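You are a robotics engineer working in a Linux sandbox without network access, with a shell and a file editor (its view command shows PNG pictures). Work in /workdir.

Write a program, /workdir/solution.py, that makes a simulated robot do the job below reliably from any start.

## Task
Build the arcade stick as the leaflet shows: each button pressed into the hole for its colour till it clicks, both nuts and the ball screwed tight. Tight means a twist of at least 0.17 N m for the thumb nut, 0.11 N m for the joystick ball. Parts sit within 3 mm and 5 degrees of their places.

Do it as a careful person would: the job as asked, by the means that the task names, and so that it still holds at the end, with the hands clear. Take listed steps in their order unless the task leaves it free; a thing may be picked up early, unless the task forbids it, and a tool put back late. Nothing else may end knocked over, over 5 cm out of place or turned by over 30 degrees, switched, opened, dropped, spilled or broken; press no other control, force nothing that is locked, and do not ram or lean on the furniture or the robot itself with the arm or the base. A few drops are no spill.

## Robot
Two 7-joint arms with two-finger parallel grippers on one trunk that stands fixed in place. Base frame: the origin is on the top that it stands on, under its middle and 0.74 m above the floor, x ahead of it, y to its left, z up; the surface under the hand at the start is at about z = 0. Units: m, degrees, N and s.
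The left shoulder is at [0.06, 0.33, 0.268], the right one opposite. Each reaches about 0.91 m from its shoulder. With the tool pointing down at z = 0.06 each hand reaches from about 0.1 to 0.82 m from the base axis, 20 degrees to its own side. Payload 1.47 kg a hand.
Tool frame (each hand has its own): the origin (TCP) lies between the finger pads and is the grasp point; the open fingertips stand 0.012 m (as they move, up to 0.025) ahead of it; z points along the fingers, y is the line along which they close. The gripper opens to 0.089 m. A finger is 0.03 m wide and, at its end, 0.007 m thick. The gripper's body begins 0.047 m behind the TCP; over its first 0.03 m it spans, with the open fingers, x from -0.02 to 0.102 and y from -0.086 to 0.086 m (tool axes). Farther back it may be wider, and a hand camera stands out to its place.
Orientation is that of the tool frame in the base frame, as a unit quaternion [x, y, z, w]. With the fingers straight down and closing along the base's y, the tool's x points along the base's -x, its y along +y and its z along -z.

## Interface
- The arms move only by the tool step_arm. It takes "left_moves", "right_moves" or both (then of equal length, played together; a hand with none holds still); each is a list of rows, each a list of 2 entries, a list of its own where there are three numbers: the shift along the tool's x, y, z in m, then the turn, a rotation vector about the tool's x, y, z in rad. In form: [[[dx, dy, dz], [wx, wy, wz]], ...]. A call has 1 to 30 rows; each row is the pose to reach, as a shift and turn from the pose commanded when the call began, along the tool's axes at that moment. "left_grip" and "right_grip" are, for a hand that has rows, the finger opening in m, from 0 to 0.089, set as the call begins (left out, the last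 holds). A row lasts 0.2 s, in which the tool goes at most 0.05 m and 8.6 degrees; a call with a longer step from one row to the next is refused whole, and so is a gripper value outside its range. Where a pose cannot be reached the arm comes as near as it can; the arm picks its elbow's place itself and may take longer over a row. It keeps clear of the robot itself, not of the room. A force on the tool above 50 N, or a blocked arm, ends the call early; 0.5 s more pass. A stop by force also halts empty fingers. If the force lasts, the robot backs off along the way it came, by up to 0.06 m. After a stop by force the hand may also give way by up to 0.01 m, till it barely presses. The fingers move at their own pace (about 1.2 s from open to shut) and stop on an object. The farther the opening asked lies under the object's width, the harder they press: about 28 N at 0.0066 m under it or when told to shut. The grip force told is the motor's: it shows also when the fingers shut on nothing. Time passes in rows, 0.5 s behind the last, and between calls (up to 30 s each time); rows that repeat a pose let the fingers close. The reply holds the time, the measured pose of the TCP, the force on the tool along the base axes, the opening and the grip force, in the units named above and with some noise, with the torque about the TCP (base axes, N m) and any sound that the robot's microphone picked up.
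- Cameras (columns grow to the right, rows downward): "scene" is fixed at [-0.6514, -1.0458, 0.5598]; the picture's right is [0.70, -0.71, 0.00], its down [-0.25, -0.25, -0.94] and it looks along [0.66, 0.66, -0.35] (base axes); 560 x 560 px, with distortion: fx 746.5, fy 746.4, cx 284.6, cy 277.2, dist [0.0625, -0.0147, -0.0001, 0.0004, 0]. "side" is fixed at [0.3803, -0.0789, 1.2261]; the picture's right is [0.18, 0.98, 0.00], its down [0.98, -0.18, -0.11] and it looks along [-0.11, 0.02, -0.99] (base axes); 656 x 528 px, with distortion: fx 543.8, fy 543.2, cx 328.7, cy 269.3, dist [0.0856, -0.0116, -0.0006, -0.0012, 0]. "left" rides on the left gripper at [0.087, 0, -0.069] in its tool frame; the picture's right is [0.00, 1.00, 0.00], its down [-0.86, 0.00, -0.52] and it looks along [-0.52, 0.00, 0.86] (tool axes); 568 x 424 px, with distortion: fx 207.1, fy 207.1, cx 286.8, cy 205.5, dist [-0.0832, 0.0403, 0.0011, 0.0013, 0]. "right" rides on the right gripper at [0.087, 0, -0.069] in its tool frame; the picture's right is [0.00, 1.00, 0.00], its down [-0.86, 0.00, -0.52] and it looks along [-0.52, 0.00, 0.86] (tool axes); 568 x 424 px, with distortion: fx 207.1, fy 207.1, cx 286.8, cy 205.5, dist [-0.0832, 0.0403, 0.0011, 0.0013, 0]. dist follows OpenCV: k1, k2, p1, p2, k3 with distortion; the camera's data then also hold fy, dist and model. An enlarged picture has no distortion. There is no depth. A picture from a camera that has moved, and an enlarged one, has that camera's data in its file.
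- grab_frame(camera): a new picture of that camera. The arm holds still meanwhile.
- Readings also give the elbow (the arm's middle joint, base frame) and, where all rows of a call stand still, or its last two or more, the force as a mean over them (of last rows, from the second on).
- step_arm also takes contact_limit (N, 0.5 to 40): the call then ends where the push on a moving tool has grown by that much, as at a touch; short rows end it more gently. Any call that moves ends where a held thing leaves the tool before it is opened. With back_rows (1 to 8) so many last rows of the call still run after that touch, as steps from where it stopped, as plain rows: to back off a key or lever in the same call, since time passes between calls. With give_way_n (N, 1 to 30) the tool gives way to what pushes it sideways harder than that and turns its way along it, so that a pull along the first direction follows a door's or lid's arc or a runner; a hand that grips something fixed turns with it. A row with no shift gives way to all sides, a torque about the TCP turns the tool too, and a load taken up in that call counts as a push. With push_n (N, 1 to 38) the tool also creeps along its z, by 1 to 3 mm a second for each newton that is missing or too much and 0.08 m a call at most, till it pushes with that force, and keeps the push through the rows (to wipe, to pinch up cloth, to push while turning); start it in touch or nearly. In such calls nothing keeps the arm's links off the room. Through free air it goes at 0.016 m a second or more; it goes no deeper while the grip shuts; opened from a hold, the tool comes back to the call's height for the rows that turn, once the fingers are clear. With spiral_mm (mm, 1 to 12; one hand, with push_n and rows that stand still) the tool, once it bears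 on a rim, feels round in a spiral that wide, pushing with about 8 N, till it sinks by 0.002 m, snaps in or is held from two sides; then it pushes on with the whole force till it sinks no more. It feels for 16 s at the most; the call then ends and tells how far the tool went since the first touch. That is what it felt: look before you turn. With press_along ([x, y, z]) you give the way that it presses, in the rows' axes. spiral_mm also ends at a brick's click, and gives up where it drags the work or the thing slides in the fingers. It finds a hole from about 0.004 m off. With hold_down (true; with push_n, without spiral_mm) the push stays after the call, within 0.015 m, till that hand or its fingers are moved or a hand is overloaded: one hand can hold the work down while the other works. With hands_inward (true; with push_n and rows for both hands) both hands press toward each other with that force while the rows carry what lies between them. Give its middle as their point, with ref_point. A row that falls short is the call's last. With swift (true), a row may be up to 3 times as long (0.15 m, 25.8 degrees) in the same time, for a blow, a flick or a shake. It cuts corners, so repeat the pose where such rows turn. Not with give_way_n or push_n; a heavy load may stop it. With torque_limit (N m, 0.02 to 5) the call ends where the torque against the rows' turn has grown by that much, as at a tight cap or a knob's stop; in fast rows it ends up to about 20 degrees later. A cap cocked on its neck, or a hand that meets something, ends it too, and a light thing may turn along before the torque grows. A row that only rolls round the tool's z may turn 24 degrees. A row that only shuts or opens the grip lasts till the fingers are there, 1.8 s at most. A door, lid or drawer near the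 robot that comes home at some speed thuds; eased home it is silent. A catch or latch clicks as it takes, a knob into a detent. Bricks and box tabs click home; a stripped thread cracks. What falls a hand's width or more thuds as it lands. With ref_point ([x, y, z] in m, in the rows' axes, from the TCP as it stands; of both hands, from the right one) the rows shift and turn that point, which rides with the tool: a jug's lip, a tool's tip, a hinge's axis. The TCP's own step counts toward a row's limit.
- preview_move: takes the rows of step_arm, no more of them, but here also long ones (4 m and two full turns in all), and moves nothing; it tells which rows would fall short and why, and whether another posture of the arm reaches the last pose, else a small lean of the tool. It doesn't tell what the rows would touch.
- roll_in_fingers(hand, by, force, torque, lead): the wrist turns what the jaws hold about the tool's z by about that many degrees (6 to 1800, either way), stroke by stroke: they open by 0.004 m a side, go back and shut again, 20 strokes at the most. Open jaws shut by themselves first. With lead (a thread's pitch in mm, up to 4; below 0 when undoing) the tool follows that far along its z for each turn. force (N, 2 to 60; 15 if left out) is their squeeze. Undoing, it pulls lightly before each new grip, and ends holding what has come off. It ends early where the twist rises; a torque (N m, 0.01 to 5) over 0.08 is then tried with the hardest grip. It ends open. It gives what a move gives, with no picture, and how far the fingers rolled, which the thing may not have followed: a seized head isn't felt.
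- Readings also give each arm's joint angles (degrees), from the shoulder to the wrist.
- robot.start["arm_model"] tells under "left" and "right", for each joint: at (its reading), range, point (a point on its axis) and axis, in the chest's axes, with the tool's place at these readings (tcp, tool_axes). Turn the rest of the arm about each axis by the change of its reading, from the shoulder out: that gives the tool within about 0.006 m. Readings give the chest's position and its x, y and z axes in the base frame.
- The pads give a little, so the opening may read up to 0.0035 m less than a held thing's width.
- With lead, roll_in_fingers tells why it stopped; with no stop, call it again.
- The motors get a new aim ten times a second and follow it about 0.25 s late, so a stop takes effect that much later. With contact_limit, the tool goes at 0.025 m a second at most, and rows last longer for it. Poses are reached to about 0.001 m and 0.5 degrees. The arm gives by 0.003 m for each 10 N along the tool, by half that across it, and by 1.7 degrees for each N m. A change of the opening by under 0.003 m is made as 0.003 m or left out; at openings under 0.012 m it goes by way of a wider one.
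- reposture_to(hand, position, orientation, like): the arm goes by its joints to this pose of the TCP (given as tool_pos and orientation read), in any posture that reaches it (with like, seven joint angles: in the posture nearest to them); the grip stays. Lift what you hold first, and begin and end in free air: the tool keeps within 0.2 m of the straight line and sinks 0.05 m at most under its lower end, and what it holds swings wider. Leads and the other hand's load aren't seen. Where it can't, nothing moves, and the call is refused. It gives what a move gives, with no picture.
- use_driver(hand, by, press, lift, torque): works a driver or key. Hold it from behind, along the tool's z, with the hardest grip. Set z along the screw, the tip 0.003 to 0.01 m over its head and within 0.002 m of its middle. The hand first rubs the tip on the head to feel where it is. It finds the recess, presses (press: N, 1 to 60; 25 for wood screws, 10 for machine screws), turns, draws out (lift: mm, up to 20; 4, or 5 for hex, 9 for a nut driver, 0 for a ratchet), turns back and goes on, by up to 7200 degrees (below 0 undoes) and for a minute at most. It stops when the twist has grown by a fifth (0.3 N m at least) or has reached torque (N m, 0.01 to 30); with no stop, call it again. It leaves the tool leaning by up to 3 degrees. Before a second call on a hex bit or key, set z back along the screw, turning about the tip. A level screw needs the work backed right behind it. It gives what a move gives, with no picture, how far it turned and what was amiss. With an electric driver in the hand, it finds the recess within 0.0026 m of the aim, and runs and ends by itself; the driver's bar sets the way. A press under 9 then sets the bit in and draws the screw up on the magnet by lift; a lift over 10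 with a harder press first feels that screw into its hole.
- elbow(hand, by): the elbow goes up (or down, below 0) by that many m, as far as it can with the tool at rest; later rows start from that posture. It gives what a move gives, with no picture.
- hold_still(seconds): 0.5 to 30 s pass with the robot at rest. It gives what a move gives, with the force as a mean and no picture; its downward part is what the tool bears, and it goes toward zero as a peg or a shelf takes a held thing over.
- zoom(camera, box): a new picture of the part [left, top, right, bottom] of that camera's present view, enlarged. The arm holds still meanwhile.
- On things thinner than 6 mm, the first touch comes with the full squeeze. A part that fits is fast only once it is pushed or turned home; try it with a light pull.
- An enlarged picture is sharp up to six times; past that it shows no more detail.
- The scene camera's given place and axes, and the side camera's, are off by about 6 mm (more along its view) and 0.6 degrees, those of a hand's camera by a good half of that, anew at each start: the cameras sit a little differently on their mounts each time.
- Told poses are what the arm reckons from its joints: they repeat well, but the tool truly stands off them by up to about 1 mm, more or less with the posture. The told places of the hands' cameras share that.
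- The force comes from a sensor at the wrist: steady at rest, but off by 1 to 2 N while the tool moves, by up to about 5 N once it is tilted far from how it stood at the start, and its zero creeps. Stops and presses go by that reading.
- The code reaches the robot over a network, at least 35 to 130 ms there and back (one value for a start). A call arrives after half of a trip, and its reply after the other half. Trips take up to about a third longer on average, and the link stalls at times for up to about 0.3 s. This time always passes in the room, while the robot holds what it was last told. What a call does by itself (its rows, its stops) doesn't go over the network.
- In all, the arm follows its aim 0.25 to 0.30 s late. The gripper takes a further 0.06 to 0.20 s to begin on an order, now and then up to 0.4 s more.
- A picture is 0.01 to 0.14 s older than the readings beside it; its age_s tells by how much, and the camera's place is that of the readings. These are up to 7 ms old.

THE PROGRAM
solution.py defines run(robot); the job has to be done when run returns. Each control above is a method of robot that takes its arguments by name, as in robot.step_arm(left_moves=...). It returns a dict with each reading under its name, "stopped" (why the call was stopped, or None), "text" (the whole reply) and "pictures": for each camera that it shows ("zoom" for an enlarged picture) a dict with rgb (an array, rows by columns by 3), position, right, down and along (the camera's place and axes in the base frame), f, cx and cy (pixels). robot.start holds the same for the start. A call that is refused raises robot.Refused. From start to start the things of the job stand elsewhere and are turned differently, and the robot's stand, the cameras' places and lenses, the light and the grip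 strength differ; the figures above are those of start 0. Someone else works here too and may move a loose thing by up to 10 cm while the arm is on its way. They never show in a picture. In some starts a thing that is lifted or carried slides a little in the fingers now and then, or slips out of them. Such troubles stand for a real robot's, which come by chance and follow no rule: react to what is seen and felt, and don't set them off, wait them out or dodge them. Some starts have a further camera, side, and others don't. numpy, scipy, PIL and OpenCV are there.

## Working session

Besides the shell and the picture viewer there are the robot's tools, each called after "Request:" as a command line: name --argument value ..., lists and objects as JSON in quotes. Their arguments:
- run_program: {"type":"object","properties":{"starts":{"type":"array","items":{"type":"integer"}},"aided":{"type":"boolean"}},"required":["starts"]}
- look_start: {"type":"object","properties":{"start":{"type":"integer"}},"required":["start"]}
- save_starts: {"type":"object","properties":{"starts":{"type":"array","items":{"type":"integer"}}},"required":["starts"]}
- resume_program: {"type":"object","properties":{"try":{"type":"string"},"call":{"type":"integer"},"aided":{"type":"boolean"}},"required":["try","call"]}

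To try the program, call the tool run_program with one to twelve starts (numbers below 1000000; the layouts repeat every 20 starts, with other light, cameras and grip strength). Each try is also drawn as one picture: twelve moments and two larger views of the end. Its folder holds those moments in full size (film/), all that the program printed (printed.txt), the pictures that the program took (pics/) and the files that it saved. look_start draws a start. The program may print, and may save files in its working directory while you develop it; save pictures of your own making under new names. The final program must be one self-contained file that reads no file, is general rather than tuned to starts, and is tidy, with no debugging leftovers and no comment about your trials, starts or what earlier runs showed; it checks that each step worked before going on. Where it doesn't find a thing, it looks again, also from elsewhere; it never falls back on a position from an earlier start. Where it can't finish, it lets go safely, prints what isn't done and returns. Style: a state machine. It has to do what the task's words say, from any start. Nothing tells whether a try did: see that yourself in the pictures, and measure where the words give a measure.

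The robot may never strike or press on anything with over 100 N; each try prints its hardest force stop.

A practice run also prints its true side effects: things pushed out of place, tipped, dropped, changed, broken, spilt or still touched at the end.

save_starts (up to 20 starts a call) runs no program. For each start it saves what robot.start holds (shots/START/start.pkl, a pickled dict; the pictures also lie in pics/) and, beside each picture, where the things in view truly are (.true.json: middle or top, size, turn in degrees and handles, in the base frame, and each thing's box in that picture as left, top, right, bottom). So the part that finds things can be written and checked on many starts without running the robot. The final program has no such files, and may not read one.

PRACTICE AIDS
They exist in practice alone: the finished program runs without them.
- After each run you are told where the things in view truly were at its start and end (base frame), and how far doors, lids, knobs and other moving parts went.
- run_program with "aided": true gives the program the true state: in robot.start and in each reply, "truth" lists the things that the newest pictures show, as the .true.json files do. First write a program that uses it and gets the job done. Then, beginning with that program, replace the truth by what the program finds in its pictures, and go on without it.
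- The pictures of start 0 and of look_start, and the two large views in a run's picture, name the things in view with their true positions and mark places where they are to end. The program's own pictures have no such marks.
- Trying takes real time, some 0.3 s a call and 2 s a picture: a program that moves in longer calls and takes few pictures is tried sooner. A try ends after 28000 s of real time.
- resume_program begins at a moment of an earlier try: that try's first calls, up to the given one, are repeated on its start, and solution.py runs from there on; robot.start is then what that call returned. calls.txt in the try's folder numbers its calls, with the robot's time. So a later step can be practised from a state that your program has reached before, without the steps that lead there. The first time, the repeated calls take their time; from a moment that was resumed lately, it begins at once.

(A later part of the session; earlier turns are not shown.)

```bash
cd /workdir && cat src/s6_plan.py; cat src/s7_pilot.py
```

```text
# ---------------------------------------------------------------- which arm takes a part how, and by which way

PANEL_HOLE_PAIRS = [((-15, 5), (61, -20)), ((-15, 5), (23, -20)), ((-15, 5), (-15, -35)), ((-15, -35), (23, 20))]
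LEANS = (0, -15, -30, 25, 60)  # from the camera nearly on the table to the gripper's back nearly on it
BY_THE_SHAFT = (9, 57)  # girth and waist, for a joystick that has fallen
RELAY_COST = 3.0
THREAD_STROKE = 160
COLUMN_BERTH = 80 * MM  # the robot keeps its hand this far from the axis of the arm's base


@dataclass
class Grasp:
    """The tool's pose in the part's frame; the fingers' opening round the part, on it, and as ordered for the grip."""
    tool: Pose
    opening: float
    width: float
    cost: float = 0.0
    can_seat: bool = True
    stance: Stance = USUAL  # it can't be changed with the part in the hand
    shut: float = 0.0


@dataclass
class Move:
    arm: Arm
    grasp: Grasp
    start: Pose
    goal: Pose
    cost: float
    seats: bool = True


def pinch(frame, width, cost=0.0, can_seat=True):
    """The grasp that has the middle between the fingertips at frame."""
    return Grasp(frame @ Pose([0, 0, -fingertips(width)]), width + 20 * MM, width, cost, can_seat)


def panel_grasps(pose):
    """The leaning fingers dip a corner each into two holes."""
    depth = min(10.5 * MM, pose.p[2] + 2 * MM)
    for pair in PANEL_HOLE_PAIRS:
        for a, b in (np.array(pair) * MM, np.array(pair[::-1]) * MM):
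            span = gap(a, b)
            tool = tool_at([*(a + b) / 2, -depth], heading(b - a) + 90, 45) @ Pose([15 * MM, 0, -fingertips(span - 30 * MM)])
            for swing in (0, 30, -30, 60, -60):
                cost = 0.05 / span + abs(swing) / 60
                yield Grasp(tool, span - 9 * MM, span - 27 * MM, cost, True, elbow_up(swing), span - 37 * MM)


def leaning_grasps(part, yaw, girth, waist):
    """The fingers take the part at its waist with their lower corner, which stays off what the part rests on."""
    kind = part.kind
    tilt = part.pose.tilt if kind is not BOARD and part.pose.tilt > 2 else 0
    support = part.pose(UP * CARD.z1)[2] if kind is BOARD else part.skin[:, 2].min()
    depth = part.pose(UP * waist * MM)[2] - support - 1.5 * MM
    from_tip = np.clip(0.45 * depth, 3.5 * MM, 7 * MM)
    for lean, side in itertools.product(LEANS, (1, -1) if 0 < tilt < 178 else (1,)):
        sine, cosine = abs(np.sin(np.radians(lean))), np.cos(np.radians(lean))
        from_edge = min(15 * MM, (depth - from_tip * cosine) / max(sine, 1e-6))
        if from_edge > 3 * MM and (lean or tilt):
            frame = tool_at(UP * waist * MM, yaw, lean - side * tilt) @ Pose([np.sign(lean) * (15 * MM - from_edge), 0, from_tip])
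            yield pinch(frame, girth * MM, 0.5 + abs(lean) / 100, False)


def grasps(part):
    kind = part.kind
    if kind is PANEL:
        yield from panel_grasps(part.pose)
        return
    for yaw in (0, 180) if kind is BOARD else (0,):
        yield pinch(tool_at(UP * kind.tips * MM, yaw), kind.width * MM)
        yield from leaning_grasps(part, yaw, kind.girth, kind.waist)
    if kind is JOYSTICK and part.pose.tilt > 2:
        yield from leaning_grasps(part, 0, *BY_THE_SHAFT)
    for yaw in (90, 270) if kind is BOARD else ():
        yield pinch(tool_at(UP * kind.tips * MM, yaw), 2 * BLOCK.half[0], 0.5)
    if kind in SMALL_KINDS and 60 < part.pose.tilt < 120:
        length = kind.skin[:, 2].max()
        for side in (1, -1):
            by_its_ends = Pose([5 * MM, 0, length / 2], np.array([[0, side, 0], [0, 0, side], [1, 0, 0]]).T)
            yield pinch(by_its_ends, length, 1.0, False)


def release_opening(kind, grasp):
    """Just wide enough to let go."""
    return grasp.opening - 3 * MM if kind is PANEL else grasp.width + (12 if kind in (BOARD, JOYSTICK) else 7) * MM


def on_thread(part, seat):
    return part.kind in TIGHT and gap(part.pose.p, seat.p) < 5 * MM and part.pose.tilt < 10


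def ramp(value, scale):
    return np.maximum(0.0, value / scale) ** 2


class Planner:
    """Chooses the arm, the grasp and the place to bring a part to."""

    def __init__(self, arms, scene):
        self.arms, self.scene = arms, scene
        self.failed = []

    def other(self, arm):
        return next(other for other in self.arms if other is not arm)

    def distance_cost(self, arm, point):
        radius, apart = gap(point, arm.base), gap(point, self.other(arm).base)
        return ramp(0.22 - radius, 0.05) + ramp(0.125 - radius, 0.004) + ramp(radius - 0.55, 0.06) + ramp(0.26 - apart, 0.035)

    def strain(self, arm, tool, stance, screws):
        """How awkward a pose is for an arm; one that screws needs room to turn to the right."""
        cost, turn = self.distance_cost(arm, tool([0, 0, -0.2])), arm.bearing(tool)[2]
        over = stance == TURNED_OVER
        q = None if cost > 12 or over and (tool.tilt < 165 or not -140 < turn < 25) else arm.chain.posture(tool, stance)
        if q is None:
            return np.inf
        if screws:
            cost += ((turn - (15 if over else THREAD_STROKE / 2)) / 20) ** 2
        tried = [difference(tool, pose) for who, pose in self.failed if who is arm]
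        return (cost + (1.5 if over else ramp(abs(q[4]) - 70, 60)) + (q[6] / 150) ** 4
                + sum(10.0 for distance, angle in tried if distance < 25 * MM and angle < 20))

    def best_pose(self, arm, grasp, poses, bodies, slack=0.5 * MM, screws=False):
        """The cost and the best of these poses of a part. The fingers may reach a few times slack below the table."""
        tools = [pose @ grasp.tool for pose in poses]
        skin = gripper_skin(grasp.opening)
        points = np.array([tool(skin) for tool in tools])
        costs = ramp(-points[..., 2].min(axis=1), slack)
        costs[costs > 6] = np.inf
        known, unknown = self.scene.clearance(points[costs < np.inf], bodies)
        costs[costs < np.inf] += 4 * np.exp(-known / (3 * MM)) + 4 * np.exp(-unknown / (12 * MM))
        costs += ramp(np.array([abs(tool.R[2, 1]) for tool in tools]) - 0.2, 0.15)
        costs += ramp(COLUMN_BERTH - gap(points, arm.base).min(axis=1), 5 * MM)
        best = (np.inf, poses[0])
        for k in np.argsort(costs):
            if costs[k] < best[0]:
                best = min(best, (costs[k] + self.strain(arm, tools[k], grasp.stance, screws), poses[k]), key=lambda entry: entry[0])
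        return best

    def moves(self, arm, part, goals, seats):
        """The ways of bringing a part to one of the goals in one grip."""
        kind, bodies = part.kind, self.scene.bodies(but=part)
        choices = [grasp for grasp in grasps(part) if grasp.can_seat or not seats]
        if kind is not PANEL and min(gap(part.pose.p, arm.base), gap(goals[0].p, arm.base)) < 0.23:
            choices += [replace(grasp, stance=TURNED_OVER) for grasp in choices]
        for grasp in choices:
            first, start = self.best_pose(arm, grasp, kind.same_poses(part.pose), bodies)
            if first < np.inf:
                slim = replace(grasp, opening=release_opening(kind, grasp))
                second, end = self.best_pose(arm, slim, goals, bodies, 5 * MM, seats and kind in TIGHT)
                if second < np.inf and (kind is not PANEL or self.same_posture(arm, grasp, start, end)):
                    yield Move(arm, grasp, start, end, first + second + grasp.cost, seats)

    @staticmethod
    def same_posture(arm, grasp, start, end):
        """Whether the wrist needn't turn over between the two."""
        a, b = (arm.chain.posture(pose @ grasp.tool, grasp.stance) for pose in (start, end))
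        return abs(a[2] - b[2]) < 20 and abs(a[4] - b[4]) < 130 and abs(a[6] - b[6]) < 170

    def rest_for(self, part, arm, then):
        """A free place where arm can put the part down and then can take it up; a toppled part needs more room."""
        places, room = self.scene.free_places(part.kind.radius + 20 * MM, part)
        toppled = part.pose.tilt > 45
        costs = (self.distance_cost(arm, places) + self.distance_cost(then, places) + gap(places, part.pose.p)
                 + gap(places, self.scene.case.p) + ramp(0.05 + 0.04 * toppled - room, 0.03)
                 + toppled * ramp(0.36 - gap(places, arm.base), 0.05))
        return flat(*places[np.argmin(costs)], self.scene.case.yaw) if len(places) else None

    def rest_near(self, part, arm, grasp):
        """A free place and turn for putting down a part that is in the hand."""
        rest = self.rest_for(part, arm, arm)
        cost, pose = (np.inf, None) if rest is None else self.best_pose(
            arm, grasp, part.kind.same_poses(rest), self.scene.bodies(), 5 * MM)
        return pose if cost < np.inf else part.pose

    def relays(self, part, seat):
        """Moves that put the part down again: within better reach, upright, or on its side on the way to that."""
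        kind = part.kind
        then = min(self.arms, key=lambda arm: self.distance_cost(arm, seat.p))
        for arm in self.arms:
            rest = self.rest_for(part, arm, then)
            if rest is None:
                continue
            moved = Part(kind, rest)
            onward = min((move.cost for move in self.moves(then, moved, kind.same_poses(seat), True)), default=np.inf)
            choices = [(RELAY_COST, kind.same_poses(rest))]
            if part.pose.tilt > 45:
                across = heading(rest.p - arm.base) + np.array([90, -90])
                choices.append((5 * RELAY_COST, [kind.resting(rest.p, yaw, 90) @ flat(0, 0, 0, spin)
                                                 for yaw in across for spin in (0, 180)]))
            for extra, goals in choices:
                for move in self.moves(arm, part, goals, False):
                    yield replace(move, cost=move.cost + extra + onward)

    def plan(self, part, goal, seats=True):
        """The best next move for a part on its way to a goal."""
        options = [move for arm in self.arms for move in self.moves(arm, part, part.kind.same_poses(goal), seats)]
        awkward = min((move.cost for move in options), default=np.inf) > RELAY_COST
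        if awkward and part.kind is not PANEL and not on_thread(part, goal):
            options += self.relays(part, goal)
        return min((move for move in options if move.cost < np.inf), key=lambda move: move.cost, default=None)


class Router:
    """Finds ways for the hand. They are made of knots: azimuth and radius round the arm's base, and share of the turn."""

    def __init__(self, planner):
        self.planner, self.scene, self.grid = planner, planner.scene, planner.scene.grid

    def routes(self, arm, end, load=None):
        """Lists of poses from the arm's aim to end, the best first. load is a held part and the tool's pose in its frame.

        A held part stays low and off holes and other parts, so that it comes to no harm if it falls."""
        part, grip = load or (None, None)
        skin, tops = gripper_skin(arm.width), self.scene.tops(but=part)
        ways = [self.ring_way(arm, end, 0.0, 1.0), self.ring_way(arm, end, 0.26, 0.40)]
        if part is None:
            tops = np.maximum(tops, max((other.skin[:, 2].max() for other in self.scene.loose), default=0.0)) + 7 * MM
        else:
            skin = np.concatenate([skin, grip.inverse()(part.kind.skin)])
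            ways += [self.safe_way(arm, end, part.kind.radius, tops)] * (part.kind is not PANEL)
        tops = cv2.dilate(np.where(tops > 0.3, 0.07, tops), disc(3)) + 5 * MM
        paths = [self.lifted(self.sweep(arm, arm.aim, end, knots), skin, tops, part is None) + [end] for knots in ways]
        peaks = [max(pose.p[2] for pose in path) for path in paths]
        return paths[2:] + (paths[:2] if peaks[0] < peaks[1] + 30 * MM else paths[1::-1])

    @staticmethod
    def ring_way(arm, end, inner, outer):
        """In or out to a ring between these radii, round it, and on to end."""
        (azimuth0, radius0, _), (azimuth1, radius1, _) = arm.bearing(arm.aim), arm.bearing(end)
        ring0, ring1 = np.clip([radius0, radius1], inner, outer)
        return np.array([[azimuth0, radius0, 0], [azimuth0, ring0, 0], [azimuth1, ring1, 1], [azimuth1, radius1, 1]])

    def safe_way(self, arm, end, radius, tops):
        """The way along which a part of that radius would fall least far."""
        cover = disc((max(radius, 22 * MM) + 20 * MM) / self.grid.step)
        needed = np.maximum(cv2.dilate(tops, cover), cv2.dilate(tops, disc(0.13 / self.grid.step)) - 0.08)
        fall = needed - cv2.erode(tops, cover)
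        cost = 1 + fall / (6 * MM) + 5 * np.minimum(self.planner.distance_cost(arm, self.grid.xy), 100)
        places = uniform_filter1d(self.grid.cheapest_way(cost, arm.aim.p, end.p), 5, axis=0, mode="nearest")
        places = np.vstack([arm.aim.p[:2], places[4:-3:4], end.p[:2]]) - arm.base[:2]
        return np.column_stack([heading(places.T), gap(places, [0, 0]), np.linspace(0, 1, len(places))])

    def sweep(self, arm, start, end, knots):
        """Poses at short steps along the knots.

        A tool that changes its lean points down on the way; one that keeps leaning far turns the short way."""
        leans = [Pose(R=about_z(-tool_yaw(pose)) @ pose.R) for pose in (start, end)]
        if difference(*leans)[1] > 20:
            first, last = (tool_at(pose.p, tool_yaw(pose)) for pose in (start, end))
            return ([between(start, first, k / 6) for k in range(6)] + self.sweep(arm, first, last, knots)
                    + [between(last, end, k / 6) for k in range(1, 7)])
        (azimuth0, _, turn0), (azimuth1, _, turn1) = arm.bearing(start), arm.bearing(end)
        if start.R[2, 2] > -0.8:
            turn1 = turn0 + azimuth0 - azimuth1 + wrap(tool_yaw(end) - tool_yaw(start))
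        turning = abs(turn1 - turn0) + difference(*leans)[1]
        poses = [start]
        for a, b in zip(knots, knots[1:]):
            swing, stretch, share = np.abs(b - a)
            count = int(np.ceil(max(np.hypot(np.radians(swing) * max(a[1], b[1]), stretch) / 0.024, (swing + share * turning) / 8)))
            for azimuth, radius, share in np.linspace(a, b, count + 1)[1:]:
                place = arm.polar(azimuth, radius, start.p[2] + (end.p[2] - start.p[2]) * share).p
                poses.append(Pose(place, about_z(azimuth + 180 + turn0 + (turn1 - turn0) * share) @ between(*leans, share).R))
        return poses

    def lifted(self, poses, skin, tops, no_lower):
        """The poses, each at the height at which these points of the hand clear the tops."""
        points = np.array([pose(skin) for pose in poses])
        heights = np.array([pose.p[2] for pose in poses])
        needed = maximum_filter1d(heights + (self.grid.read(tops, points) - points[..., 2]).max(axis=1), 3)
        needed = np.maximum(needed, heights) if no_lower else needed
        return [pose.raised(height - pose.p[2]) for pose, height in zip(poses, needed)]


# ---------------------------------------------------------------- getting about and looking round

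HUB_Z = 0.2
LOOKOUT_Z = 0.33


class Pilot:
    """Takes one hand at a time from place to place, while the other waits aside."""

    def __init__(self, planner):
        self.planner, self.scene, self.router = planner, planner.scene, Router(planner)

    @staticmethod
    def hub(arm, tool, inner=0.26, outer=0.42):
        """A pose high over the table, near the tool's, where the arm can change its posture."""
        radii = gap([tool.p, tool([0, 0, -0.2])], arm.base)
        outward = max(inner - radii.min(), min(0.0, outer - radii.max()))
        return tool.shifted(unit((tool.p - arm.base) * [1, 1, 0]) * outward + UP * max(0.0, HUB_Z - tool.p[2]))

    def follow(self, arm, target, height, load):
        """Goes by rows to that height over target, if they also reach down to it; tells whether they do."""
        for path in self.router.routes(arm, target.raised(height), load):
            if arm.can_follow(path + [target]):
                arm.move(*path, speed=0.2 if load is None else 0.125)
                return True
        return False

    def withdraw(self, arm, load=None):
        """Goes to where the arm can change its posture."""
        hub = self.hub(arm, arm.aim)
        if difference(hub, arm.aim)[0] < 15 * MM:
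            return
        rise = hub.p[2] - arm.aim.p[2]
        if not any(self.follow(arm, goal, 0.0, load) for goal in (hub, arm.aim.raised(rise))):
            if not self.follow(arm, hub.raised(-rise), 0.0, load):
                arm.raise_elbow()
            arm.glide(self.router.routes(arm, hub, load)[0])
        if arm.aim.p[2] < HUB_Z - 30 * MM:
            raise Trouble(f"the {arm.name} hand does not get clear")

    def park(self, arm):
        if not arm.parked:
            self.withdraw(arm)
            beside_case = 0.0 if self.scene.case is None else self.scene.case.p[1] + 0.12
            azimuth = -65 if arm.name == "right" else np.degrees(np.arcsin(np.clip(beside_case / 0.38, -0.1, 0.95)))
            arm.reposture(arm.polar(azimuth, 0.38, LOOKOUT_Z))
            arm.parked = True

    def wake(self, arm):
        self.park(self.planner.other(arm))
        arm.parked = False

    def visit(self, arm, lookout, at_once=False):
        """Goes to a pose high over the table; tells whether the arm got there."""
        self.wake(arm)
        if not at_once:
            self.withdraw(arm)
        try:
            arm.reposture(lookout)
        except Trouble:
            return False
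        return True

    def travel(self, arm, target, height, stance=USUAL, load=None, opening=None):
        """Goes to that height over target, in a posture that gets down to it."""
        self.wake(arm)
        if load is not None and self.follow(arm, target, height, load):
            return
        self.withdraw(arm, load)
        if opening is not None and abs(opening - arm.width) > 3 * MM:
            arm.grip(opening)
        usual, posture = self.hub(arm, target), arm.chain.posture(target, stance)
        ways = [(usual, arm.chain.posture(usual, stance))] + [(self.hub(arm, target, inner, 1.0), posture) for inner in (0.17, 0.21)]
        for hub, posture in ways:
            try:
                arm.reposture(hub, posture)
            except Trouble:
                if load is not None and not arm.holds:
                    raise
                continue
            if self.follow(arm, target, height, load):
                return
        raise Trouble(f"the {arm.name} arm finds no way to its place")


class Scout:
    """Finds the parts and the leaflet's colour plan, and enters them in the scene."""

    def __init__(self, pilot):
        self.pilot, self.scene, self.arms = pilot, pilot.scene, pilot.planner.arms
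        self.hues = None
        self.lost = None  # the kind that may lie in any way, and on the case too
        self.dismissed = []

    def lookouts(self, arm, radius=0.36, turn=0, lean=22):
        """A fan of poses that overlooks the arm's share of the table."""
        side = 1 if arm.name == "left" else -1
        poses = [arm.polar(side * azimuth, radius, LOOKOUT_Z, turn, lean) for azimuth in range(-75, 101, 25)]
        return [pose for pose in poses if abs(pose.p[1] - self.scene.case.p[1]) < 0.6]

    def arm_for(self, place):
        return min(self.arms, key=lambda arm: gap(arm.base, place) + 0.1 * arm.parked)

    def lookouts_over(self, place, arm):
        """Poses that look down on place from three sides."""
        azimuth, radius, _ = arm.bearing(Pose(place))
        z = 0.25 if self.lost is PANEL else HUB_Z
        return [arm.polar(azimuth, np.clip(radius, 0.26, 0.52), z, turn) for turn in (0, 120, -120)]

    def look(self, arm):
        view = arm.look()
        self.scene.carve(view)
        self.notice_plates(arm, view)
        for corners in leaflet_plans(view) if self.hues is None else []:
            self.hues = self.hues or read_plan(arm.zoom(corners, 8 * MM))
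        self.notice_blobs(arm, view, Grid(view.pose.p - 0.42, view.pose.p + 0.42, 2 * MM), 0)
        if self.scene.covered and self.lost in SMALL_KINDS and self.scene.lacks(self.lost):
            self.notice_blobs(arm, view, Grid(self.scene.case.p - 0.18, self.scene.case.p + 0.18, 2 * MM), PANEL_Z)

    def notice_plates(self, arm, view):
        for kind, usual, others in ((PANEL, 28, (4, 50, 70)), (BOARD, 8, (20, 45))):
            if self.scene.lacks(kind):
                fit = find_plate(kind, view, [usual], False)
                if kind is self.lost and fit.support < 0.85:
                    fit = find_plate(kind, view, [usual, *others], True)
                if fit.support > 0.6:
                    zoom = arm.zoom(fit.pose(kind.skin), 8 * MM)
                    fit = best_fit(kind.model, either_way(fit.pose), [zoom], lying_freedom(kind, fit.pose), 3 * MM)
                    self.scene.add(Part(kind, fit.pose))

    def notice_blobs(self, arm, view, grid, level):
        """Looks closer at what may be a missing part, and at what has turned up on the bare table."""
        scene = self.scene
        known = scene.bodies() + [(scene.case, [CASE])] * (level == 0)
        for hue, place, area in blobs(view, grid, level * MM, known):
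            kinds = [JOYSTICK] if hue == "grey" and area > 2000 else [kind for kind in SMALL_KINDS if kind.hue == hue]
            if level:
                levels = {kind: (PANEL_Z, PANEL_Z - 21) for kind in kinds if kind is self.lost and scene.over_case(place)}
            else:
                wanted = any(scene.lacks(kind) for kind in kinds) or scene.grid.read(scene.heights, place) == 0
                levels = {kind: kind.rests for kind in kinds if wanted and not scene.over_case(place)}
            if levels and self.is_new(place) and not self.examine(arm, place, levels, 65 if area > 2000 else 40):
                self.dismissed.append(place)

    def is_new(self, place):
        known = any(gap(part.pose(part.kind.middle), place) < min(part.kind.radius, 35 * MM) + 3 * MM for part in self.scene.loose)
        in_reach = place[0] > -0.08 and min(gap(place, arm.base) for arm in self.arms) < 0.72
        return in_reach and not known and sum(gap(place, other) < 15 * MM for other in self.dismissed) < 3

    def examine(self, arm, place, levels, margin):
        """Enters the part that an enlarged view shows at that place; tells whether there is one."""
        on_case = self.scene.over_case(place)
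        blockers = [body for body in self.scene.assembly() if body[1] in (CASE_HULL, PANEL.hull) and on_case]
        part = identify(arm.zoom(place, margin * MM), place, levels, self.lost, blockers)
        if part is None or self.scene.is_seated(part):
            return False
        self.scene.add(part)
        return True

    def search_round(self, seat, near):
        """Looks for a lost part round the place where it was last, also where it makes no patch of its own."""
        arm, kind, views = self.arm_for(near), seat.kind, []
        middle, z = seat.pose(kind.middle), seat.pose.p[2] / MM
        for lookout in self.lookouts_over(near, arm):
            if self.scene.lacks(kind) and self.pilot.visit(arm, lookout):
                self.look(arm)
                if self.scene.lacks(kind) and kind is JOYSTICK:
                    views.append(arm.zoom(np.append(near[:2], 30 * MM), 75 * MM))
                if self.scene.lacks(kind) and kind in SMALL_KINDS and gap(middle, near) < 50 * MM:
                    self.examine(arm, middle, {kind: (z, z + 4) + (z + 24.5,) * (kind is DUST_WASHER)}, 45)
        if self.scene.lacks(kind) and views:
            fit = find_fallen(kind, views, near, [(self.scene.case, CASE_HULL)])
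            if fit.support > 0.3 and fit.count > 30 * len(views):
                self.scene.add(Part(kind, fit.pose))

    def search(self, found, near):
        """Looks from more and more places, first at what lies round near, till found() holds."""
        for radius, turn, lean in ((0.36, 0, 22), (0.30, 0, 0), (0.40, 90, 0), (0.40, -90, 0), (0.42, 180, 15)):
            self.dismissed = []
            for arm in sorted(self.arms, key=lambda arm: gap(arm.base, near)):
                for lookout in sorted(self.lookouts(arm, radius, turn, lean), key=lambda pose: gap(pose.p, near)):
                    if self.pilot.visit(arm, lookout):
                        self.look(arm)
                    if found():
                        return True
        return False

    def find_bore(self, ball):
        """Sets the ball's pose by its bore; tells whether that shows from any side."""
        arm = self.arm_for(ball.pose.p)
        for lookout in self.lookouts_over(ball.pose.p, arm):
            if self.pilot.visit(arm, lookout):
                view = arm.zoom(ball.skin, 10 * MM)
                upright = Pose(ball.pose(BALL_CENTRE) - BALL_CENTRE)
                ball.pose = fit_model(ball_model, upright, [view], freedom((5, 5, 2), (0, 0, 0)), 6 * MM).pose
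                pose = ball_attitude(view, ball.pose)
                if pose is not None:
                    ball.pose = pose
                    return True
        return False
```

```bash
cd /workdir && cat src/s2_models.py && cat src/s3_arm.py
```

```text
# ---------------------------------------------------------------- what tells a part from its background
# Each contrast is higher on the part, and scaled so that a step of 1 is the weakest true edge.

TABLE_RGB = np.array([160.0, 132.0, 92.0])
HUES = {"wood": (0.17, 0.01), "grey": (0.02, 0.005), "orange": (0.44, -0.025), "red": (0.40, -0.18),
        "teal": (-0.24, 0.14), "green": (-0.04, 0.20), "navy": (-0.15, -0.03), "purple": (-0.08, -0.15)}


def chroma(rgb):
    """Warmth and greenness, which don't change with shade."""
    return rgb @ np.float32([[1, -0.5], [0, 1], [-1, -0.5]]) / (rgb.sum(axis=-1, keepdims=True) + 12)


def hue_masks(rgb):
    nearest = np.argmin(np.linalg.norm(chroma(rgb)[..., None, :] - np.float32(list(HUES.values())), axis=-1), axis=-1)
    return {name: nearest == k for k, name in enumerate(HUES)}


def tinted(name):
    return lambda rgb: -np.linalg.norm(chroma(rgb) - HUES[name], axis=-1) / 0.04


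def grey(rgb):
    return -chroma(rgb)[..., 0] / 0.02


def reddish(rgb):
    """Holds also where glare turns a flat red face pink."""
    return chroma(rgb) @ np.float32([0.5, -1]) / 0.04


def bright(rgb):
    return np.log(rgb.mean(axis=-1) + 8) / 0.06


def dark(rgb):
    return -bright(rgb)


def darkest(rgb):
    """Like dark, but blind to the edges of shadows next to a black part."""
    level = dark(rgb)
    return np.maximum(level, level.max(axis=-1, keepdims=True) - 8)


def any_change(rgb):
    """For edges that may go either way."""
    return np.concatenate([chroma(rgb) / 0.02, bright(rgb)[..., None]], axis=-1)


# ---------------------------------------------------------------- the kit
# The case and the panel share their axes: x runs from the joystick to the buttons, y toward START.

def box(x, y, length, width, z0, z1, count=12):
    return Box(*np.array([x, y, length, width, z0, z1]) * MM, count)


def cylinder(x, y, diameter, z0, z1, count=32):
    return Cylinder(*np.array([x, y, diameter, z0, z1]) * MM, count)


SHAFT_AT = (-85, -8)
STUDS_AT = [(-122, 62), (122, -62)]
START_AT = (-35, 52)
BUTTONS_AT = [(-15, 5), (23, 20), (61, 20), (99, 14), (-15, -35), (23, -20), (61, -20), (99, -26)]
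FLOOR_Z, RAIL_Z, RIM_Z, PANEL_Z, STUD_Z = 8, 11, 46, 50, 60

CASE = box(0, 0, 280, 160, 0, RIM_Z, (30, 16))
CASE_INSIDE = box(0, 0, 268, 148, FLOOR_Z, RIM_Z, (30, 16))
POSTS = [cylinder(*at, 16, FLOOR_Z, RIM_Z) for at in STUDS_AT]
RAILS = [box(40, y, 140.6, 4.7, FLOOR_Z, RAIL_Z, (20, 1)) for y in (18.5, -29.5)]
POCKET = box(*SHAFT_AT, 61.4, 61.4, FLOOR_Z, 17, 10)
POCKET_INSIDE = box(*SHAFT_AT, 55, 55, FLOOR_Z, 17, 10)


def over_the_rim(edges, eye):
    """Keeps the edges inside the case that its walls don't hide."""
    ray = eye - edges.points
    crossing = edges.points + ray * ((CASE.z1 - edges.points[:, 2]) / ray[:, 2])[:, None]
    return edges.where(CASE_INSIDE.covers(crossing, -2 * MM) & ~hidden(edges.points, eye, POSTS))


def case_model(eye):
    rim = CASE.ring(CASE.z1)
    rim.where(np.sum(rim.outward * (eye - rim.points), axis=1) < 0)
    black = [POCKET.outline(eye), POCKET_INSIDE.outline(eye, True)] + [rail.outline(eye) for rail in RAILS]
    return ([rim.shown_by(grey), CASE_INSIDE.ring(CASE.z1, True).shown_by(bright)]
            + [over_the_rim(edges, eye).shown_by(darkest) for edges in black])


PLATE = box(0, 0, 280, 160, -4, 0, (30, 18))
HOLES = {at: cylinder(*at, size, -4, 0, int(size)) for size, places in
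         ((30.2, BUTTONS_AT), (24, [START_AT]), (22, [SHAFT_AT]), (7.5, STUDS_AT)) for at in places}


def panel_model(eye):
    """The panel's frame lies in its upper face. Its edge mirrors the table, and is then dark rather than blue."""
    navy, foot = tinted("navy"), PLATE.outline(eye).points[:, 2] < 0
    return ([PLATE.outline(eye).where(~foot).shown_by(navy), PLATE.outline(eye).where(foot).shown_by(lambda rgb: navy(rgb) + dark(rgb))]
            + [hole.outline(eye, True).shown_by(navy) for hole in HOLES.values()])


CARD = box(0, 0, 144, 76, 0, 1.6, (24, 14))
CARD_HOLES = [cylinder(x, 28, 6, 0, 1.6, 16) for x in (-62, 62)]
BLOCK = box(0, 0, 32, 16, 1.6, 13.6, (8, 4))


def board_model(eye):
    green = tinted("green")
    card = [CARD.outline(eye)] + [hole.outline(eye, True) for hole in CARD_HOLES]
    return ([edges.where(~hidden(edges.points, eye, [BLOCK])).shown_by(green) for edges in card]
            + [BLOCK.outline(eye).shown_by(lambda rgb: -green(rgb))])


BODY = box(0, 0, 54, 54, 0, 36.5, 14)
SHAFT = [cylinder(0, 0, 9, 36.5, 69), cylinder(0, 0, 6, 69, 78)]


def joystick_model(eye):
    """A black box with a thin metal top."""
    if eye[2] < BODY.z1 + 10 * MM:
        shaft = SHAFT[0].flanks(eye)
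        return ([edges.shown_by(darkest) for edges in BODY.ends(eye) + [BODY.flanks(eye)]]
                + [shaft.where(~hidden(shaft.points, eye, [BODY])).shown_by(any_change)])
    top = BODY.ring(BODY.z1)
    front = np.sum(top.outward * (eye - top.points), axis=1) > 0
    return [top.where(~front & ~hidden(top.points, eye, SHAFT)).shown_by(any_change),
            BODY.ring(BODY.z1 - 1.5 * MM).where(front).shown_by(bright),
            BODY.ring(BODY.z0).where(front).shown_by(darkest), BODY.flanks(eye).shown_by(darkest),
            SHAFT[0].flanks(eye).shown_by(any_change)]


def face_ring(solid, eye, hole=False):
    """The rim of the end that faces the eye, if that shows well."""
    z, side = (solid.z1, 1) if eye[2] > solid.z1 else (solid.z0, -1)
    shows = side * unit(eye - UP * z)[2] > 0.3
    return solid.ring(z, hole).where(shows).shown_by(any_change)


def round_model(solids, contrast, bore):
    """The outline of a turned part, with the mouth of its bore."""
    def model(eye):
        return silhouette(solids, eye, contrast) + [face_ring(bore, eye, True)]
    return model


def button_solids(size):
    """The body, the flange, the cap and the sole of a button for a hole of that size."""
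    return [cylinder(0, 0, size - 0.6, 4.2, 21), cylinder(0, 0, size + 3, 21, 24.4),
            cylinder(0, 0, size - 5.2, 24.4, 30), cylinder(0, 0, size - 5.4, 0.2, 0.4)]


def button_model(size, hue):
    solids = button_solids(size)
    chamfer = [cylinder(0, 0, size - 5.4, 0.3, 4.2), cylinder(0, 0, size - 3.6, 1.7, 4.2), cylinder(0, 0, size - 1.8, 3.2, 4.2)]

    def model(eye):
        facing = np.sum(solids[0].rim()[1] * eye[:2], axis=1) > 0
        rims = [face_ring(solid, eye).where(facing) for solid in (solids[1:3] if eye[2] > 15 * MM else solids[1::2])]
        return silhouette(solids, eye, tinted(hue), chamfer) + rims
    return model


NUT = cylinder(0, 0, 24.7, 4, 13, 50)
NUT_COLLAR = cylinder(0, 0, 18, 0, 4)
NUT_BORE = cylinder(0, 0, 6.6, 0, 13, 16)
SLEEVE = cylinder(0, 0, 14, 0, 30, 24)
SLEEVE_BORE = cylinder(0, 0, 10, 0, 30, 16)
WASHER = cylinder(0, 0, 38, 0, 2.5, 48)
WASHER_BORE = cylinder(0, 0, 15, 0, 2.5, 24)
BALL_RADIUS = 17.35 * MM
BALL_CENTRE = UP * 16 * MM
BALL_BORE = cylinder(0, 0, 6.5, 0, 10, 16)
BALL_HULL = [cylinder(0, 0, 34.7, 9, 23), cylinder(0, 0, 28, 4, 28), cylinder(0, 0, 17, 0, 33.4)]


def nut_model(eye):
    """Mainly the end that faces the eye shows: its sides mirror the table."""
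    if unit(eye)[2] > 0.6:
        return [face_ring(NUT, eye), face_ring(NUT_BORE, eye, True)]
    if unit(eye)[2] < -0.6:
        rim = face_ring(NUT, eye)
        return [rim.where(~hidden(rim.points, eye, [NUT_COLLAR])), face_ring(NUT_COLLAR, eye), face_ring(NUT_BORE, eye, True)]
    return silhouette([NUT, NUT_COLLAR], eye, any_change) + [face_ring(NUT_BORE, eye, True)]


def ball_model(eye):
    toward = unit(eye - BALL_CENTRE)
    across = unit(np.cross(toward, [0.6, 0.8, 0.01]))
    angle = np.arange(48)[:, None] * 2 * np.pi / 48
    outward = np.cos(angle) * across + np.sin(angle) * np.cross(toward, across)
    sine = BALL_RADIUS / np.linalg.norm(eye - BALL_CENTRE)
    points = BALL_CENTRE + BALL_RADIUS * (sine * toward + np.sqrt(1 - sine ** 2) * outward)
    return [Edges(points, np.cross(toward, outward), outward, tinted("red")).where(points[:, 2] > 1 * MM),
            BALL_BORE.ring(0, True).where(unit(eye)[2] < -0.3).shown_by(bright)]


@dataclass(eq=False)
class Kind:
    """A kind of part. Its frame lies in its foot; lengths without a unit are in mm."""
    name: str
    hue: str
    model: object
    hull: list  # the main solid first
    width: float = 0  # between the fingers, in the grip that seats it
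    tips: float = 0  # height of the fingertips over its foot, in that grip
    girth: float = 0  # between the fingers, in a leaning grip
    waist: float = 0  # height at which that grip takes it
    symmetry: int = 15  # a turn that leaves it the same
    rests: tuple = (0,)  # heights that it is commonly found at
    lying: float = 90  # its tilt when it lies on its side

    def __post_init__(self):
        self.skin = np.concatenate([solid.skin() for solid in self.hull])
        self.middle = UP * (self.hull[0].z0 + self.hull[0].z1) / 2
        self.radius = gap(self.skin, self.middle).max()

    def resting(self, place, yaw=0.0, tilt=0.0):
        """Its pose when it rests on place."""
        R = tipped(yaw, tilt)
        return Pose(place - np.append((R @ self.middle)[:2], (self.skin @ R[2]).min()), R)

    def same_poses(self, pose):
        """The poses that can't be told from this one."""
        if self in SMALL_KINDS and 2 < pose.tilt < 178:
            pose = Pose(pose.p, tipped(heading(pose.R[:, 2]), pose.tilt))
        return [pose @ flat(0, 0, 0, yaw) for yaw in range(0, 360, self.symmetry)]


def button_kind(name, hue, size):
    return Kind(name, hue, button_model(size, hue), button_solids(size), size - 6, 25, size + 3, 22.7, lying=84)


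BOARD = Kind("board", "green", board_model, [CARD, BLOCK], 16, 4, 16, 9, symmetry=360)
JOYSTICK = Kind("joystick", "grey", joystick_model, [BODY] + SHAFT, 54, 20, 54, 22, symmetry=90)
PANEL = Kind("panel", "navy", panel_model, [PLATE], symmetry=360)
THUMB_NUT = Kind("thumb nut", "grey", nut_model, [NUT, NUT_COLLAR], 24.5, 4.5, 24.5, 8.5, rests=(0, 8))
START = button_kind("start button", "red", 24)
BUTTONS = {hue: button_kind(f"{hue} button".replace("grey", "white"), hue, 30) for hue in ("orange", "teal", "purple", "grey")}
SHAFT_SLEEVE = Kind("sleeve", "red", round_model([SLEEVE], tinted("red"), SLEEVE_BORE), [SLEEVE], 14, 15, 14, 23, rests=(0, 8))
DUST_WASHER = Kind("washer", "red", round_model([WASHER], reddish, WASHER_BORE), [WASHER], 38, -1, 38, 1.5, rests=(0, 18))
BALL = Kind("ball", "red", ball_model, BALL_HULL, 34, 8, 34, 16)
SMALL_KINDS = [THUMB_NUT, START, *BUTTONS.values(), SHAFT_SLEEVE, DUST_WASHER, BALL]
KIT = {kind: 2 if kind is THUMB_NUT or kind in BUTTONS.values() else 1 for kind in [BOARD, JOYSTICK, PANEL] + SMALL_KINDS}
LAID_IN = (BOARD, JOYSTICK, PANEL, SHAFT_SLEEVE, DUST_WASHER)
TIGHT = {THUMB_NUT: 0.25, BALL: 0.17}  # N m, half as much again as the least that is tight


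@dataclass(eq=False)
class Part:
    kind: Kind
    pose: Pose

    @property
    def body(self):
        return self.pose, self.kind.hull

    @property
    def skin(self):
        return self.pose(self.kind.skin)


def seat(kind, at, z):
    """A part in its place, in the case's frame."""
    return Part(kind, Pose(np.array([*at, z]) * MM))


def leaflet_steps(hues):
    """All parts in their seats, in the leaflet's order."""
    return ([seat(BOARD, (40, 0), RAIL_Z), seat(JOYSTICK, SHAFT_AT, FLOOR_Z), seat(PANEL, (0, 0), PANEL_Z)]
            + [seat(THUMB_NUT, at, PANEL_Z) for at in STUDS_AT]
            + [seat(START, START_AT, PANEL_Z - 21)]
            + [seat(BUTTONS[hue], at, PANEL_Z - 21) for hue, at in zip(hues, BUTTONS_AT)]
            + [seat(SHAFT_SLEEVE, SHAFT_AT, 44.5), seat(DUST_WASHER, SHAFT_AT, PANEL_Z), seat(BALL, SHAFT_AT, 78)])


# ---------------------------------------------------------------- kinematics

TOOL_DOWN = np.diag([-1.0, 1.0, -1.0])


def tool_at(p, yaw, lean=0.0):
    """The tool pointing down with its camera looking toward yaw; lean tips the wrist that way, camera on top."""
    return Pose(p, tipped(yaw, lean) @ TOOL_DOWN)


def tool_yaw(tool):
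    return heading(tool.R[:, 1]) - 90


@dataclass(frozen=True)
class Stance:
    """A sort of posture: the joint angles that it resembles, and the joint that keeps to its angle."""
    angles: tuple
    fixed: int


def elbow_up(swing):
    return Stance((0, 0, swing, 120, 0, 60, 0), 2)


USUAL = elbow_up(0)
TURNED_OVER = Stance((0, -20, 0, 160, 155, -35, 0), 4)  # the wrist flipped: it reaches closer to the base


class Chain:
    """The kinematics of one arm. Angles are in degrees."""

    def __init__(self, model, chest):
        self.zero = np.array(model["at"], float)
        self.limits = np.array(model["range"], float) + np.outer([8, 8, 8, 0, 8, 8, 8], [1, -1])
        self.points = chest(model["point"])
        self.axes = unit(np.array(model["axis"], float)) @ chest.R.T
        self.tool = chest @ Pose(model["tcp"], Rotation.from_matrix(np.array(model["tool_axes"]).T).as_matrix())
        self.shoulder = self.points[1]

    def forward(self, q):
        """The tool's pose, and a point on each joint's axis and the axis."""
        R, p = np.eye(3), np.zeros(3)
        points, axes = np.empty((7, 3)), np.empty((7, 3))
        for i, angle in enumerate(np.radians(q - self.zero)):
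            points[i], axes[i] = R @ self.points[i] + p, R @ self.axes[i]
            R = R @ rotation(self.axes[i] * angle)
            p = points[i] - R @ self.points[i]
        return Pose(p, R) @ self.tool, points, axes

    def follow(self, target, q, free):
        """The posture next to q that reaches target by the free joints, or None."""
        q = np.array(q, float)
        for _ in range(30):
            tool, points, axes = self.forward(q)
            error = np.concatenate([target.p - tool.p, 0.3 * cv2.Rodrigues(target.R @ tool.R.T)[0][:, 0]])
            size = np.linalg.norm(error)
            if size < 0.8 * MM:
                return q
            jacobian = np.vstack([np.cross(axes, tool.p - points).T, 0.3 * axes.T]) * free
            step = jacobian.T @ np.linalg.solve(jacobian @ jacobian.T + 1e-4 * np.eye(6), error * min(1, 0.1 / size))
            q += np.degrees(step)
        return None

    def keeps_up(self, path, q):
        """Whether the joints, moving as little as they can, follow the path about in their ranges and with the elbow up."""
        low, high = self.limits[:, 0] - 25, self.limits[:, 1] + 25
        for pose in path:
            q = self.follow(pose, q, np.ones(7))
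            if q is None or np.any((q < low) | (q > high)) or self.forward(q)[1][3, 2] < self.shoulder[2] + 0.05:
                return False
        return True

    def posture(self, target, stance=USUAL):
        """The joint angles that reach target in that stance, or None."""
        q = np.array(stance.angles, float)
        tool = self.forward(q)[0]
        turn = heading(target([0, 0, -0.2]) - self.shoulder) - heading(tool([0, 0, -0.2]) - self.shoulder)
        q[0] = wrap(turn) * self.axes[0, 2]
        tool, _, axes = self.forward(q)
        q[6] = wrap(tool_yaw(target) - tool_yaw(tool)) * np.sign(axes[6, 2])
        q = self.follow(target, q, np.arange(7) != stance.fixed)
        if q is not None:
            q[6] = wrap(q[6])
            if np.all((self.limits[:, 0] < q) & (q < self.limits[:, 1])):
                return q
        return None


def between(a, b, share):
    return Pose(a.p + (b.p - a.p) * share, a.R @ rotation(rotation_vector(a.R.T @ b.R) * share))


def difference(a, b):
    """The distance and the angle between two poses."""
    return np.linalg.norm(a.p - b.p), np.degrees(np.linalg.norm(rotation_vector(a.R.T @ b.R)))


# ---------------------------------------------------------------- one arm and its camera

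class Trouble(Exception):
    """Something did not go as meant; the step has to be taken up again."""


ROW_SECONDS = 0.2
GIVE = 0.38 * MM  # for each newton along the tool


class Arm:
    """Moves one arm and keeps track of the pose that it was last told, its aim."""

    def __init__(self, robot, name):
        self.robot, self.name, self.reply = robot, name, robot.start
        chest = Pose(robot.start["chest position"], np.array(robot.start["chest axes"]).T)
        self.chain = Chain(robot.start["arm_model"][name], chest)
        self.base = self.chain.shoulder * [1, 1, 0]
        self.aim, self.aim_is_exact = self.tool, True
        self.parked = False
        self.clicks = 0
        self.mount = np.zeros(6)
        self.gains = np.ones(3)
        self.lens = View(robot.start["pictures"][name], OPEN)

    def reading(self, key):
        return np.array(self.reply[f"{self.name}_{key}"], float)

    @property
    def tool(self):
        return Pose(self.reading("tool_pos"), Rotation.from_quat(self.reading("orientation")).as_matrix())

    @property
    def width(self):
        return float(self.reading("width"))

    @property
    def holds(self):
        return self.width > 5 * MM and self.reading("finger_force") > 8

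    def call(self, control, **arguments):
        try:
            reply = getattr(self.robot, control)(**arguments)
        except self.robot.Refused as refusal:
            raise Trouble(f"{control} was refused: {refusal}")
        if f"{self.name}_tool_pos" in reply:
            self.reply = reply
        self.clicks += "snap" in reply["text"]
        return reply

    def rows(self, poses):
        """The poses as steps from the aim; a turn runs on past 180 degrees."""
        rows, last = [], np.zeros(3)
        for pose in poses:
            step = self.aim.inverse() @ pose
            turn = rotation_vector(step.R)
            axis = turn / max(np.linalg.norm(turn), 1e-9)
            last = turn + 2 * np.pi * round((last - turn) @ axis / (2 * np.pi)) * axis
            rows.append([step.p.tolist(), last.tolist()])
        return {f"{self.name}_moves": rows}

    def play(self, poses, grip=None, **options):
        """One call of rows; tells whether the tool went all the way."""
        if grip is not None:
            options[f"{self.name}_grip"] = float(np.clip(grip, 0, OPEN))
        reply = self.call("step_arm", **self.rows(poses), **options)
        distance, angle = difference(self.tool, poses[-1])
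        arrived = not reply["stopped"] and distance < (4 if self.aim_is_exact else 8) * MM and angle < 3
        went_far = difference(self.aim, poses[-1])[0] > 10 * MM
        self.aim = poses[-1] if arrived and (self.aim_is_exact or not went_far) else self.tool
        self.aim_is_exact |= went_far or bool(reply["stopped"])
        return arrived

    def push(self, poses, force, **options):
        """Rows under a push along the tool, which is eased off after them."""
        reply = self.call("step_arm", **self.rows(poses), push_n=force, **options)
        self.aim, self.aim_is_exact = self.tool.raised(-GIVE * max(self.reading("ft_force")[2], 0)), False
        if reply["stopped"] and "spiral_mm" not in options:
            raise Trouble(f"the {self.name} hand's push was stopped: {reply['stopped']}")
        self.play([self.tool] * 2)
        self.aim_is_exact = False

    def glide(self, path, speed=0.15, **options):
        """Goes straight from pose to pose; tells whether it got to the last."""
        poses = []
        for start, end in zip([self.aim] + path, path):
            distance, angle = difference(start, end)
            count = max(1, int(np.ceil(max(distance / (speed * ROW_SECONDS), angle / 8.2))))
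            poses += [between(start, end, (k + 1) / count) for k in range(count)]
        poses.append(path[-1])
        return all(self.play(poses[k:k + 21], **options) for k in range(0, len(poses), 21))

    def move(self, *path, **options):
        if not self.glide(list(path), **options):
            raise Trouble(f"the {self.name} hand was stopped short: {self.reply['stopped'] or 'out of reach'}")

    def feel(self, target, force):
        """Goes slowly toward target till it is there or touches something; tells whether it got there."""
        return self.glide([target], contact_limit=force)

    def spin(self, degrees):
        """Turns the tool, which points down, to the left about its own axis."""
        count = max(1, int(np.ceil(abs(degrees) / 20)))
        if not self.play([self.aim @ flat(0, 0, 0, -degrees * min(1, (k + 1) / count)) for k in range(count + 2)]):
            raise Trouble(f"the {self.name} hand does not turn")

    def rows_in_reach(self, poses):
        """How many of these poses the tool would get to, one after the other."""
        short = re.search(r"fall short: row (\d+)", self.call("preview_move", **self.rows(poses))["text"])
        return len(poses) if short is None else int(short[1]) - 1

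    def can_follow(self, path):
        picked = [path[k] for k in np.unique(np.linspace(0, len(path) - 1, 30).round().astype(int))]
        return self.chain.keeps_up(picked, self.reading("joint angles")) and self.rows_in_reach(picked) == len(picked)

    def room_to_spin(self, degrees):
        """As much of that turn to the left as the tool can make, with a little to spare."""
        count = self.rows_in_reach([self.aim @ flat(0, 0, 0, -degrees * k / 20) for k in range(1, 22)])
        return degrees * max(count - 1, 0) / 20

    def grip(self, opening):
        self.play([self.aim] * 3, opening)

    def reposture(self, target, posture=None):
        posture = self.chain.posture(target) if posture is None else posture
        if posture is None:
            raise Trouble(f"the {self.name} arm has no posture for its place")
        reply = self.call("reposture_to", hand=self.name, position=target.p.tolist(),
                          orientation=Rotation.from_matrix(target.R).as_quat().tolist(), like=posture.tolist())
        distance, angle = difference(self.tool, target)
        if reply["stopped"] or distance > 4 * MM or angle > 3:
            self.aim = self.tool
            raise Trouble(f"the {self.name} arm did not get to its place: {reply['stopped']}")
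        self.aim, self.aim_is_exact = target, True

    def roll(self, by, torque):
        """Grips, screws on and opens; tells whether the twist has risen to that torque."""
        reply = self.call("roll_in_fingers", hand=self.name, by=by, torque=torque, lead=1)
        self.aim, self.aim_is_exact = self.tool, False
        if "no room to roll" in reply["text"]:
            raise Trouble(f"the {self.name} wrist has no room to roll")
        return "twist" in reply["text"]

    def raise_elbow(self):
        self.call("elbow", hand=self.name, by=0.15)

    def polar(self, azimuth, radius, z, turn=0.0, lean=0.0):
        """A pose round the arm's own base; with no turn the camera is outboard."""
        return tool_at(self.base + about_z(azimuth)[:, 0] * radius + UP * z, azimuth + 180 + turn, lean)

    def bearing(self, tool):
        """The azimuth, radius and turn of a pose round the arm's own base."""
        azimuth = heading(tool.p - self.base)
        return azimuth, gap(tool.p, self.base), wrap(tool_yaw(tool) - azimuth - 180)

    def look(self):
        return View(self.call("grab_frame", camera=self.name)["pictures"][self.name], self.width, self.mount, self.gains)

    def zoom(self, points, margin):
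        """An enlarged picture that takes in these points and a margin round them."""
        local = (self.tool @ CAMERA_IN_TOOL).nudged(self.mount).inverse()(np.reshape(points, (-1, 3)))
        pixels, size = self.lens.pixels(local), self.lens.size
        spare = (margin * self.lens.focal[0] / np.maximum(local[:, 2], 0.02))[:, None]
        low, high = (pixels - spare).min(axis=0), (pixels + spare).max(axis=0)
        extent = size * np.clip(((high - low) / size).max(), 1 / 6, 0.95)
        corner = np.clip((low + high - extent) / 2, 0, size - extent)
        reply = self.call("zoom", camera=self.name, box=[int(v) for v in (*corner, *(corner + extent))])
        return View(reply["pictures"]["zoom"], self.width, self.mount, self.gains)
```

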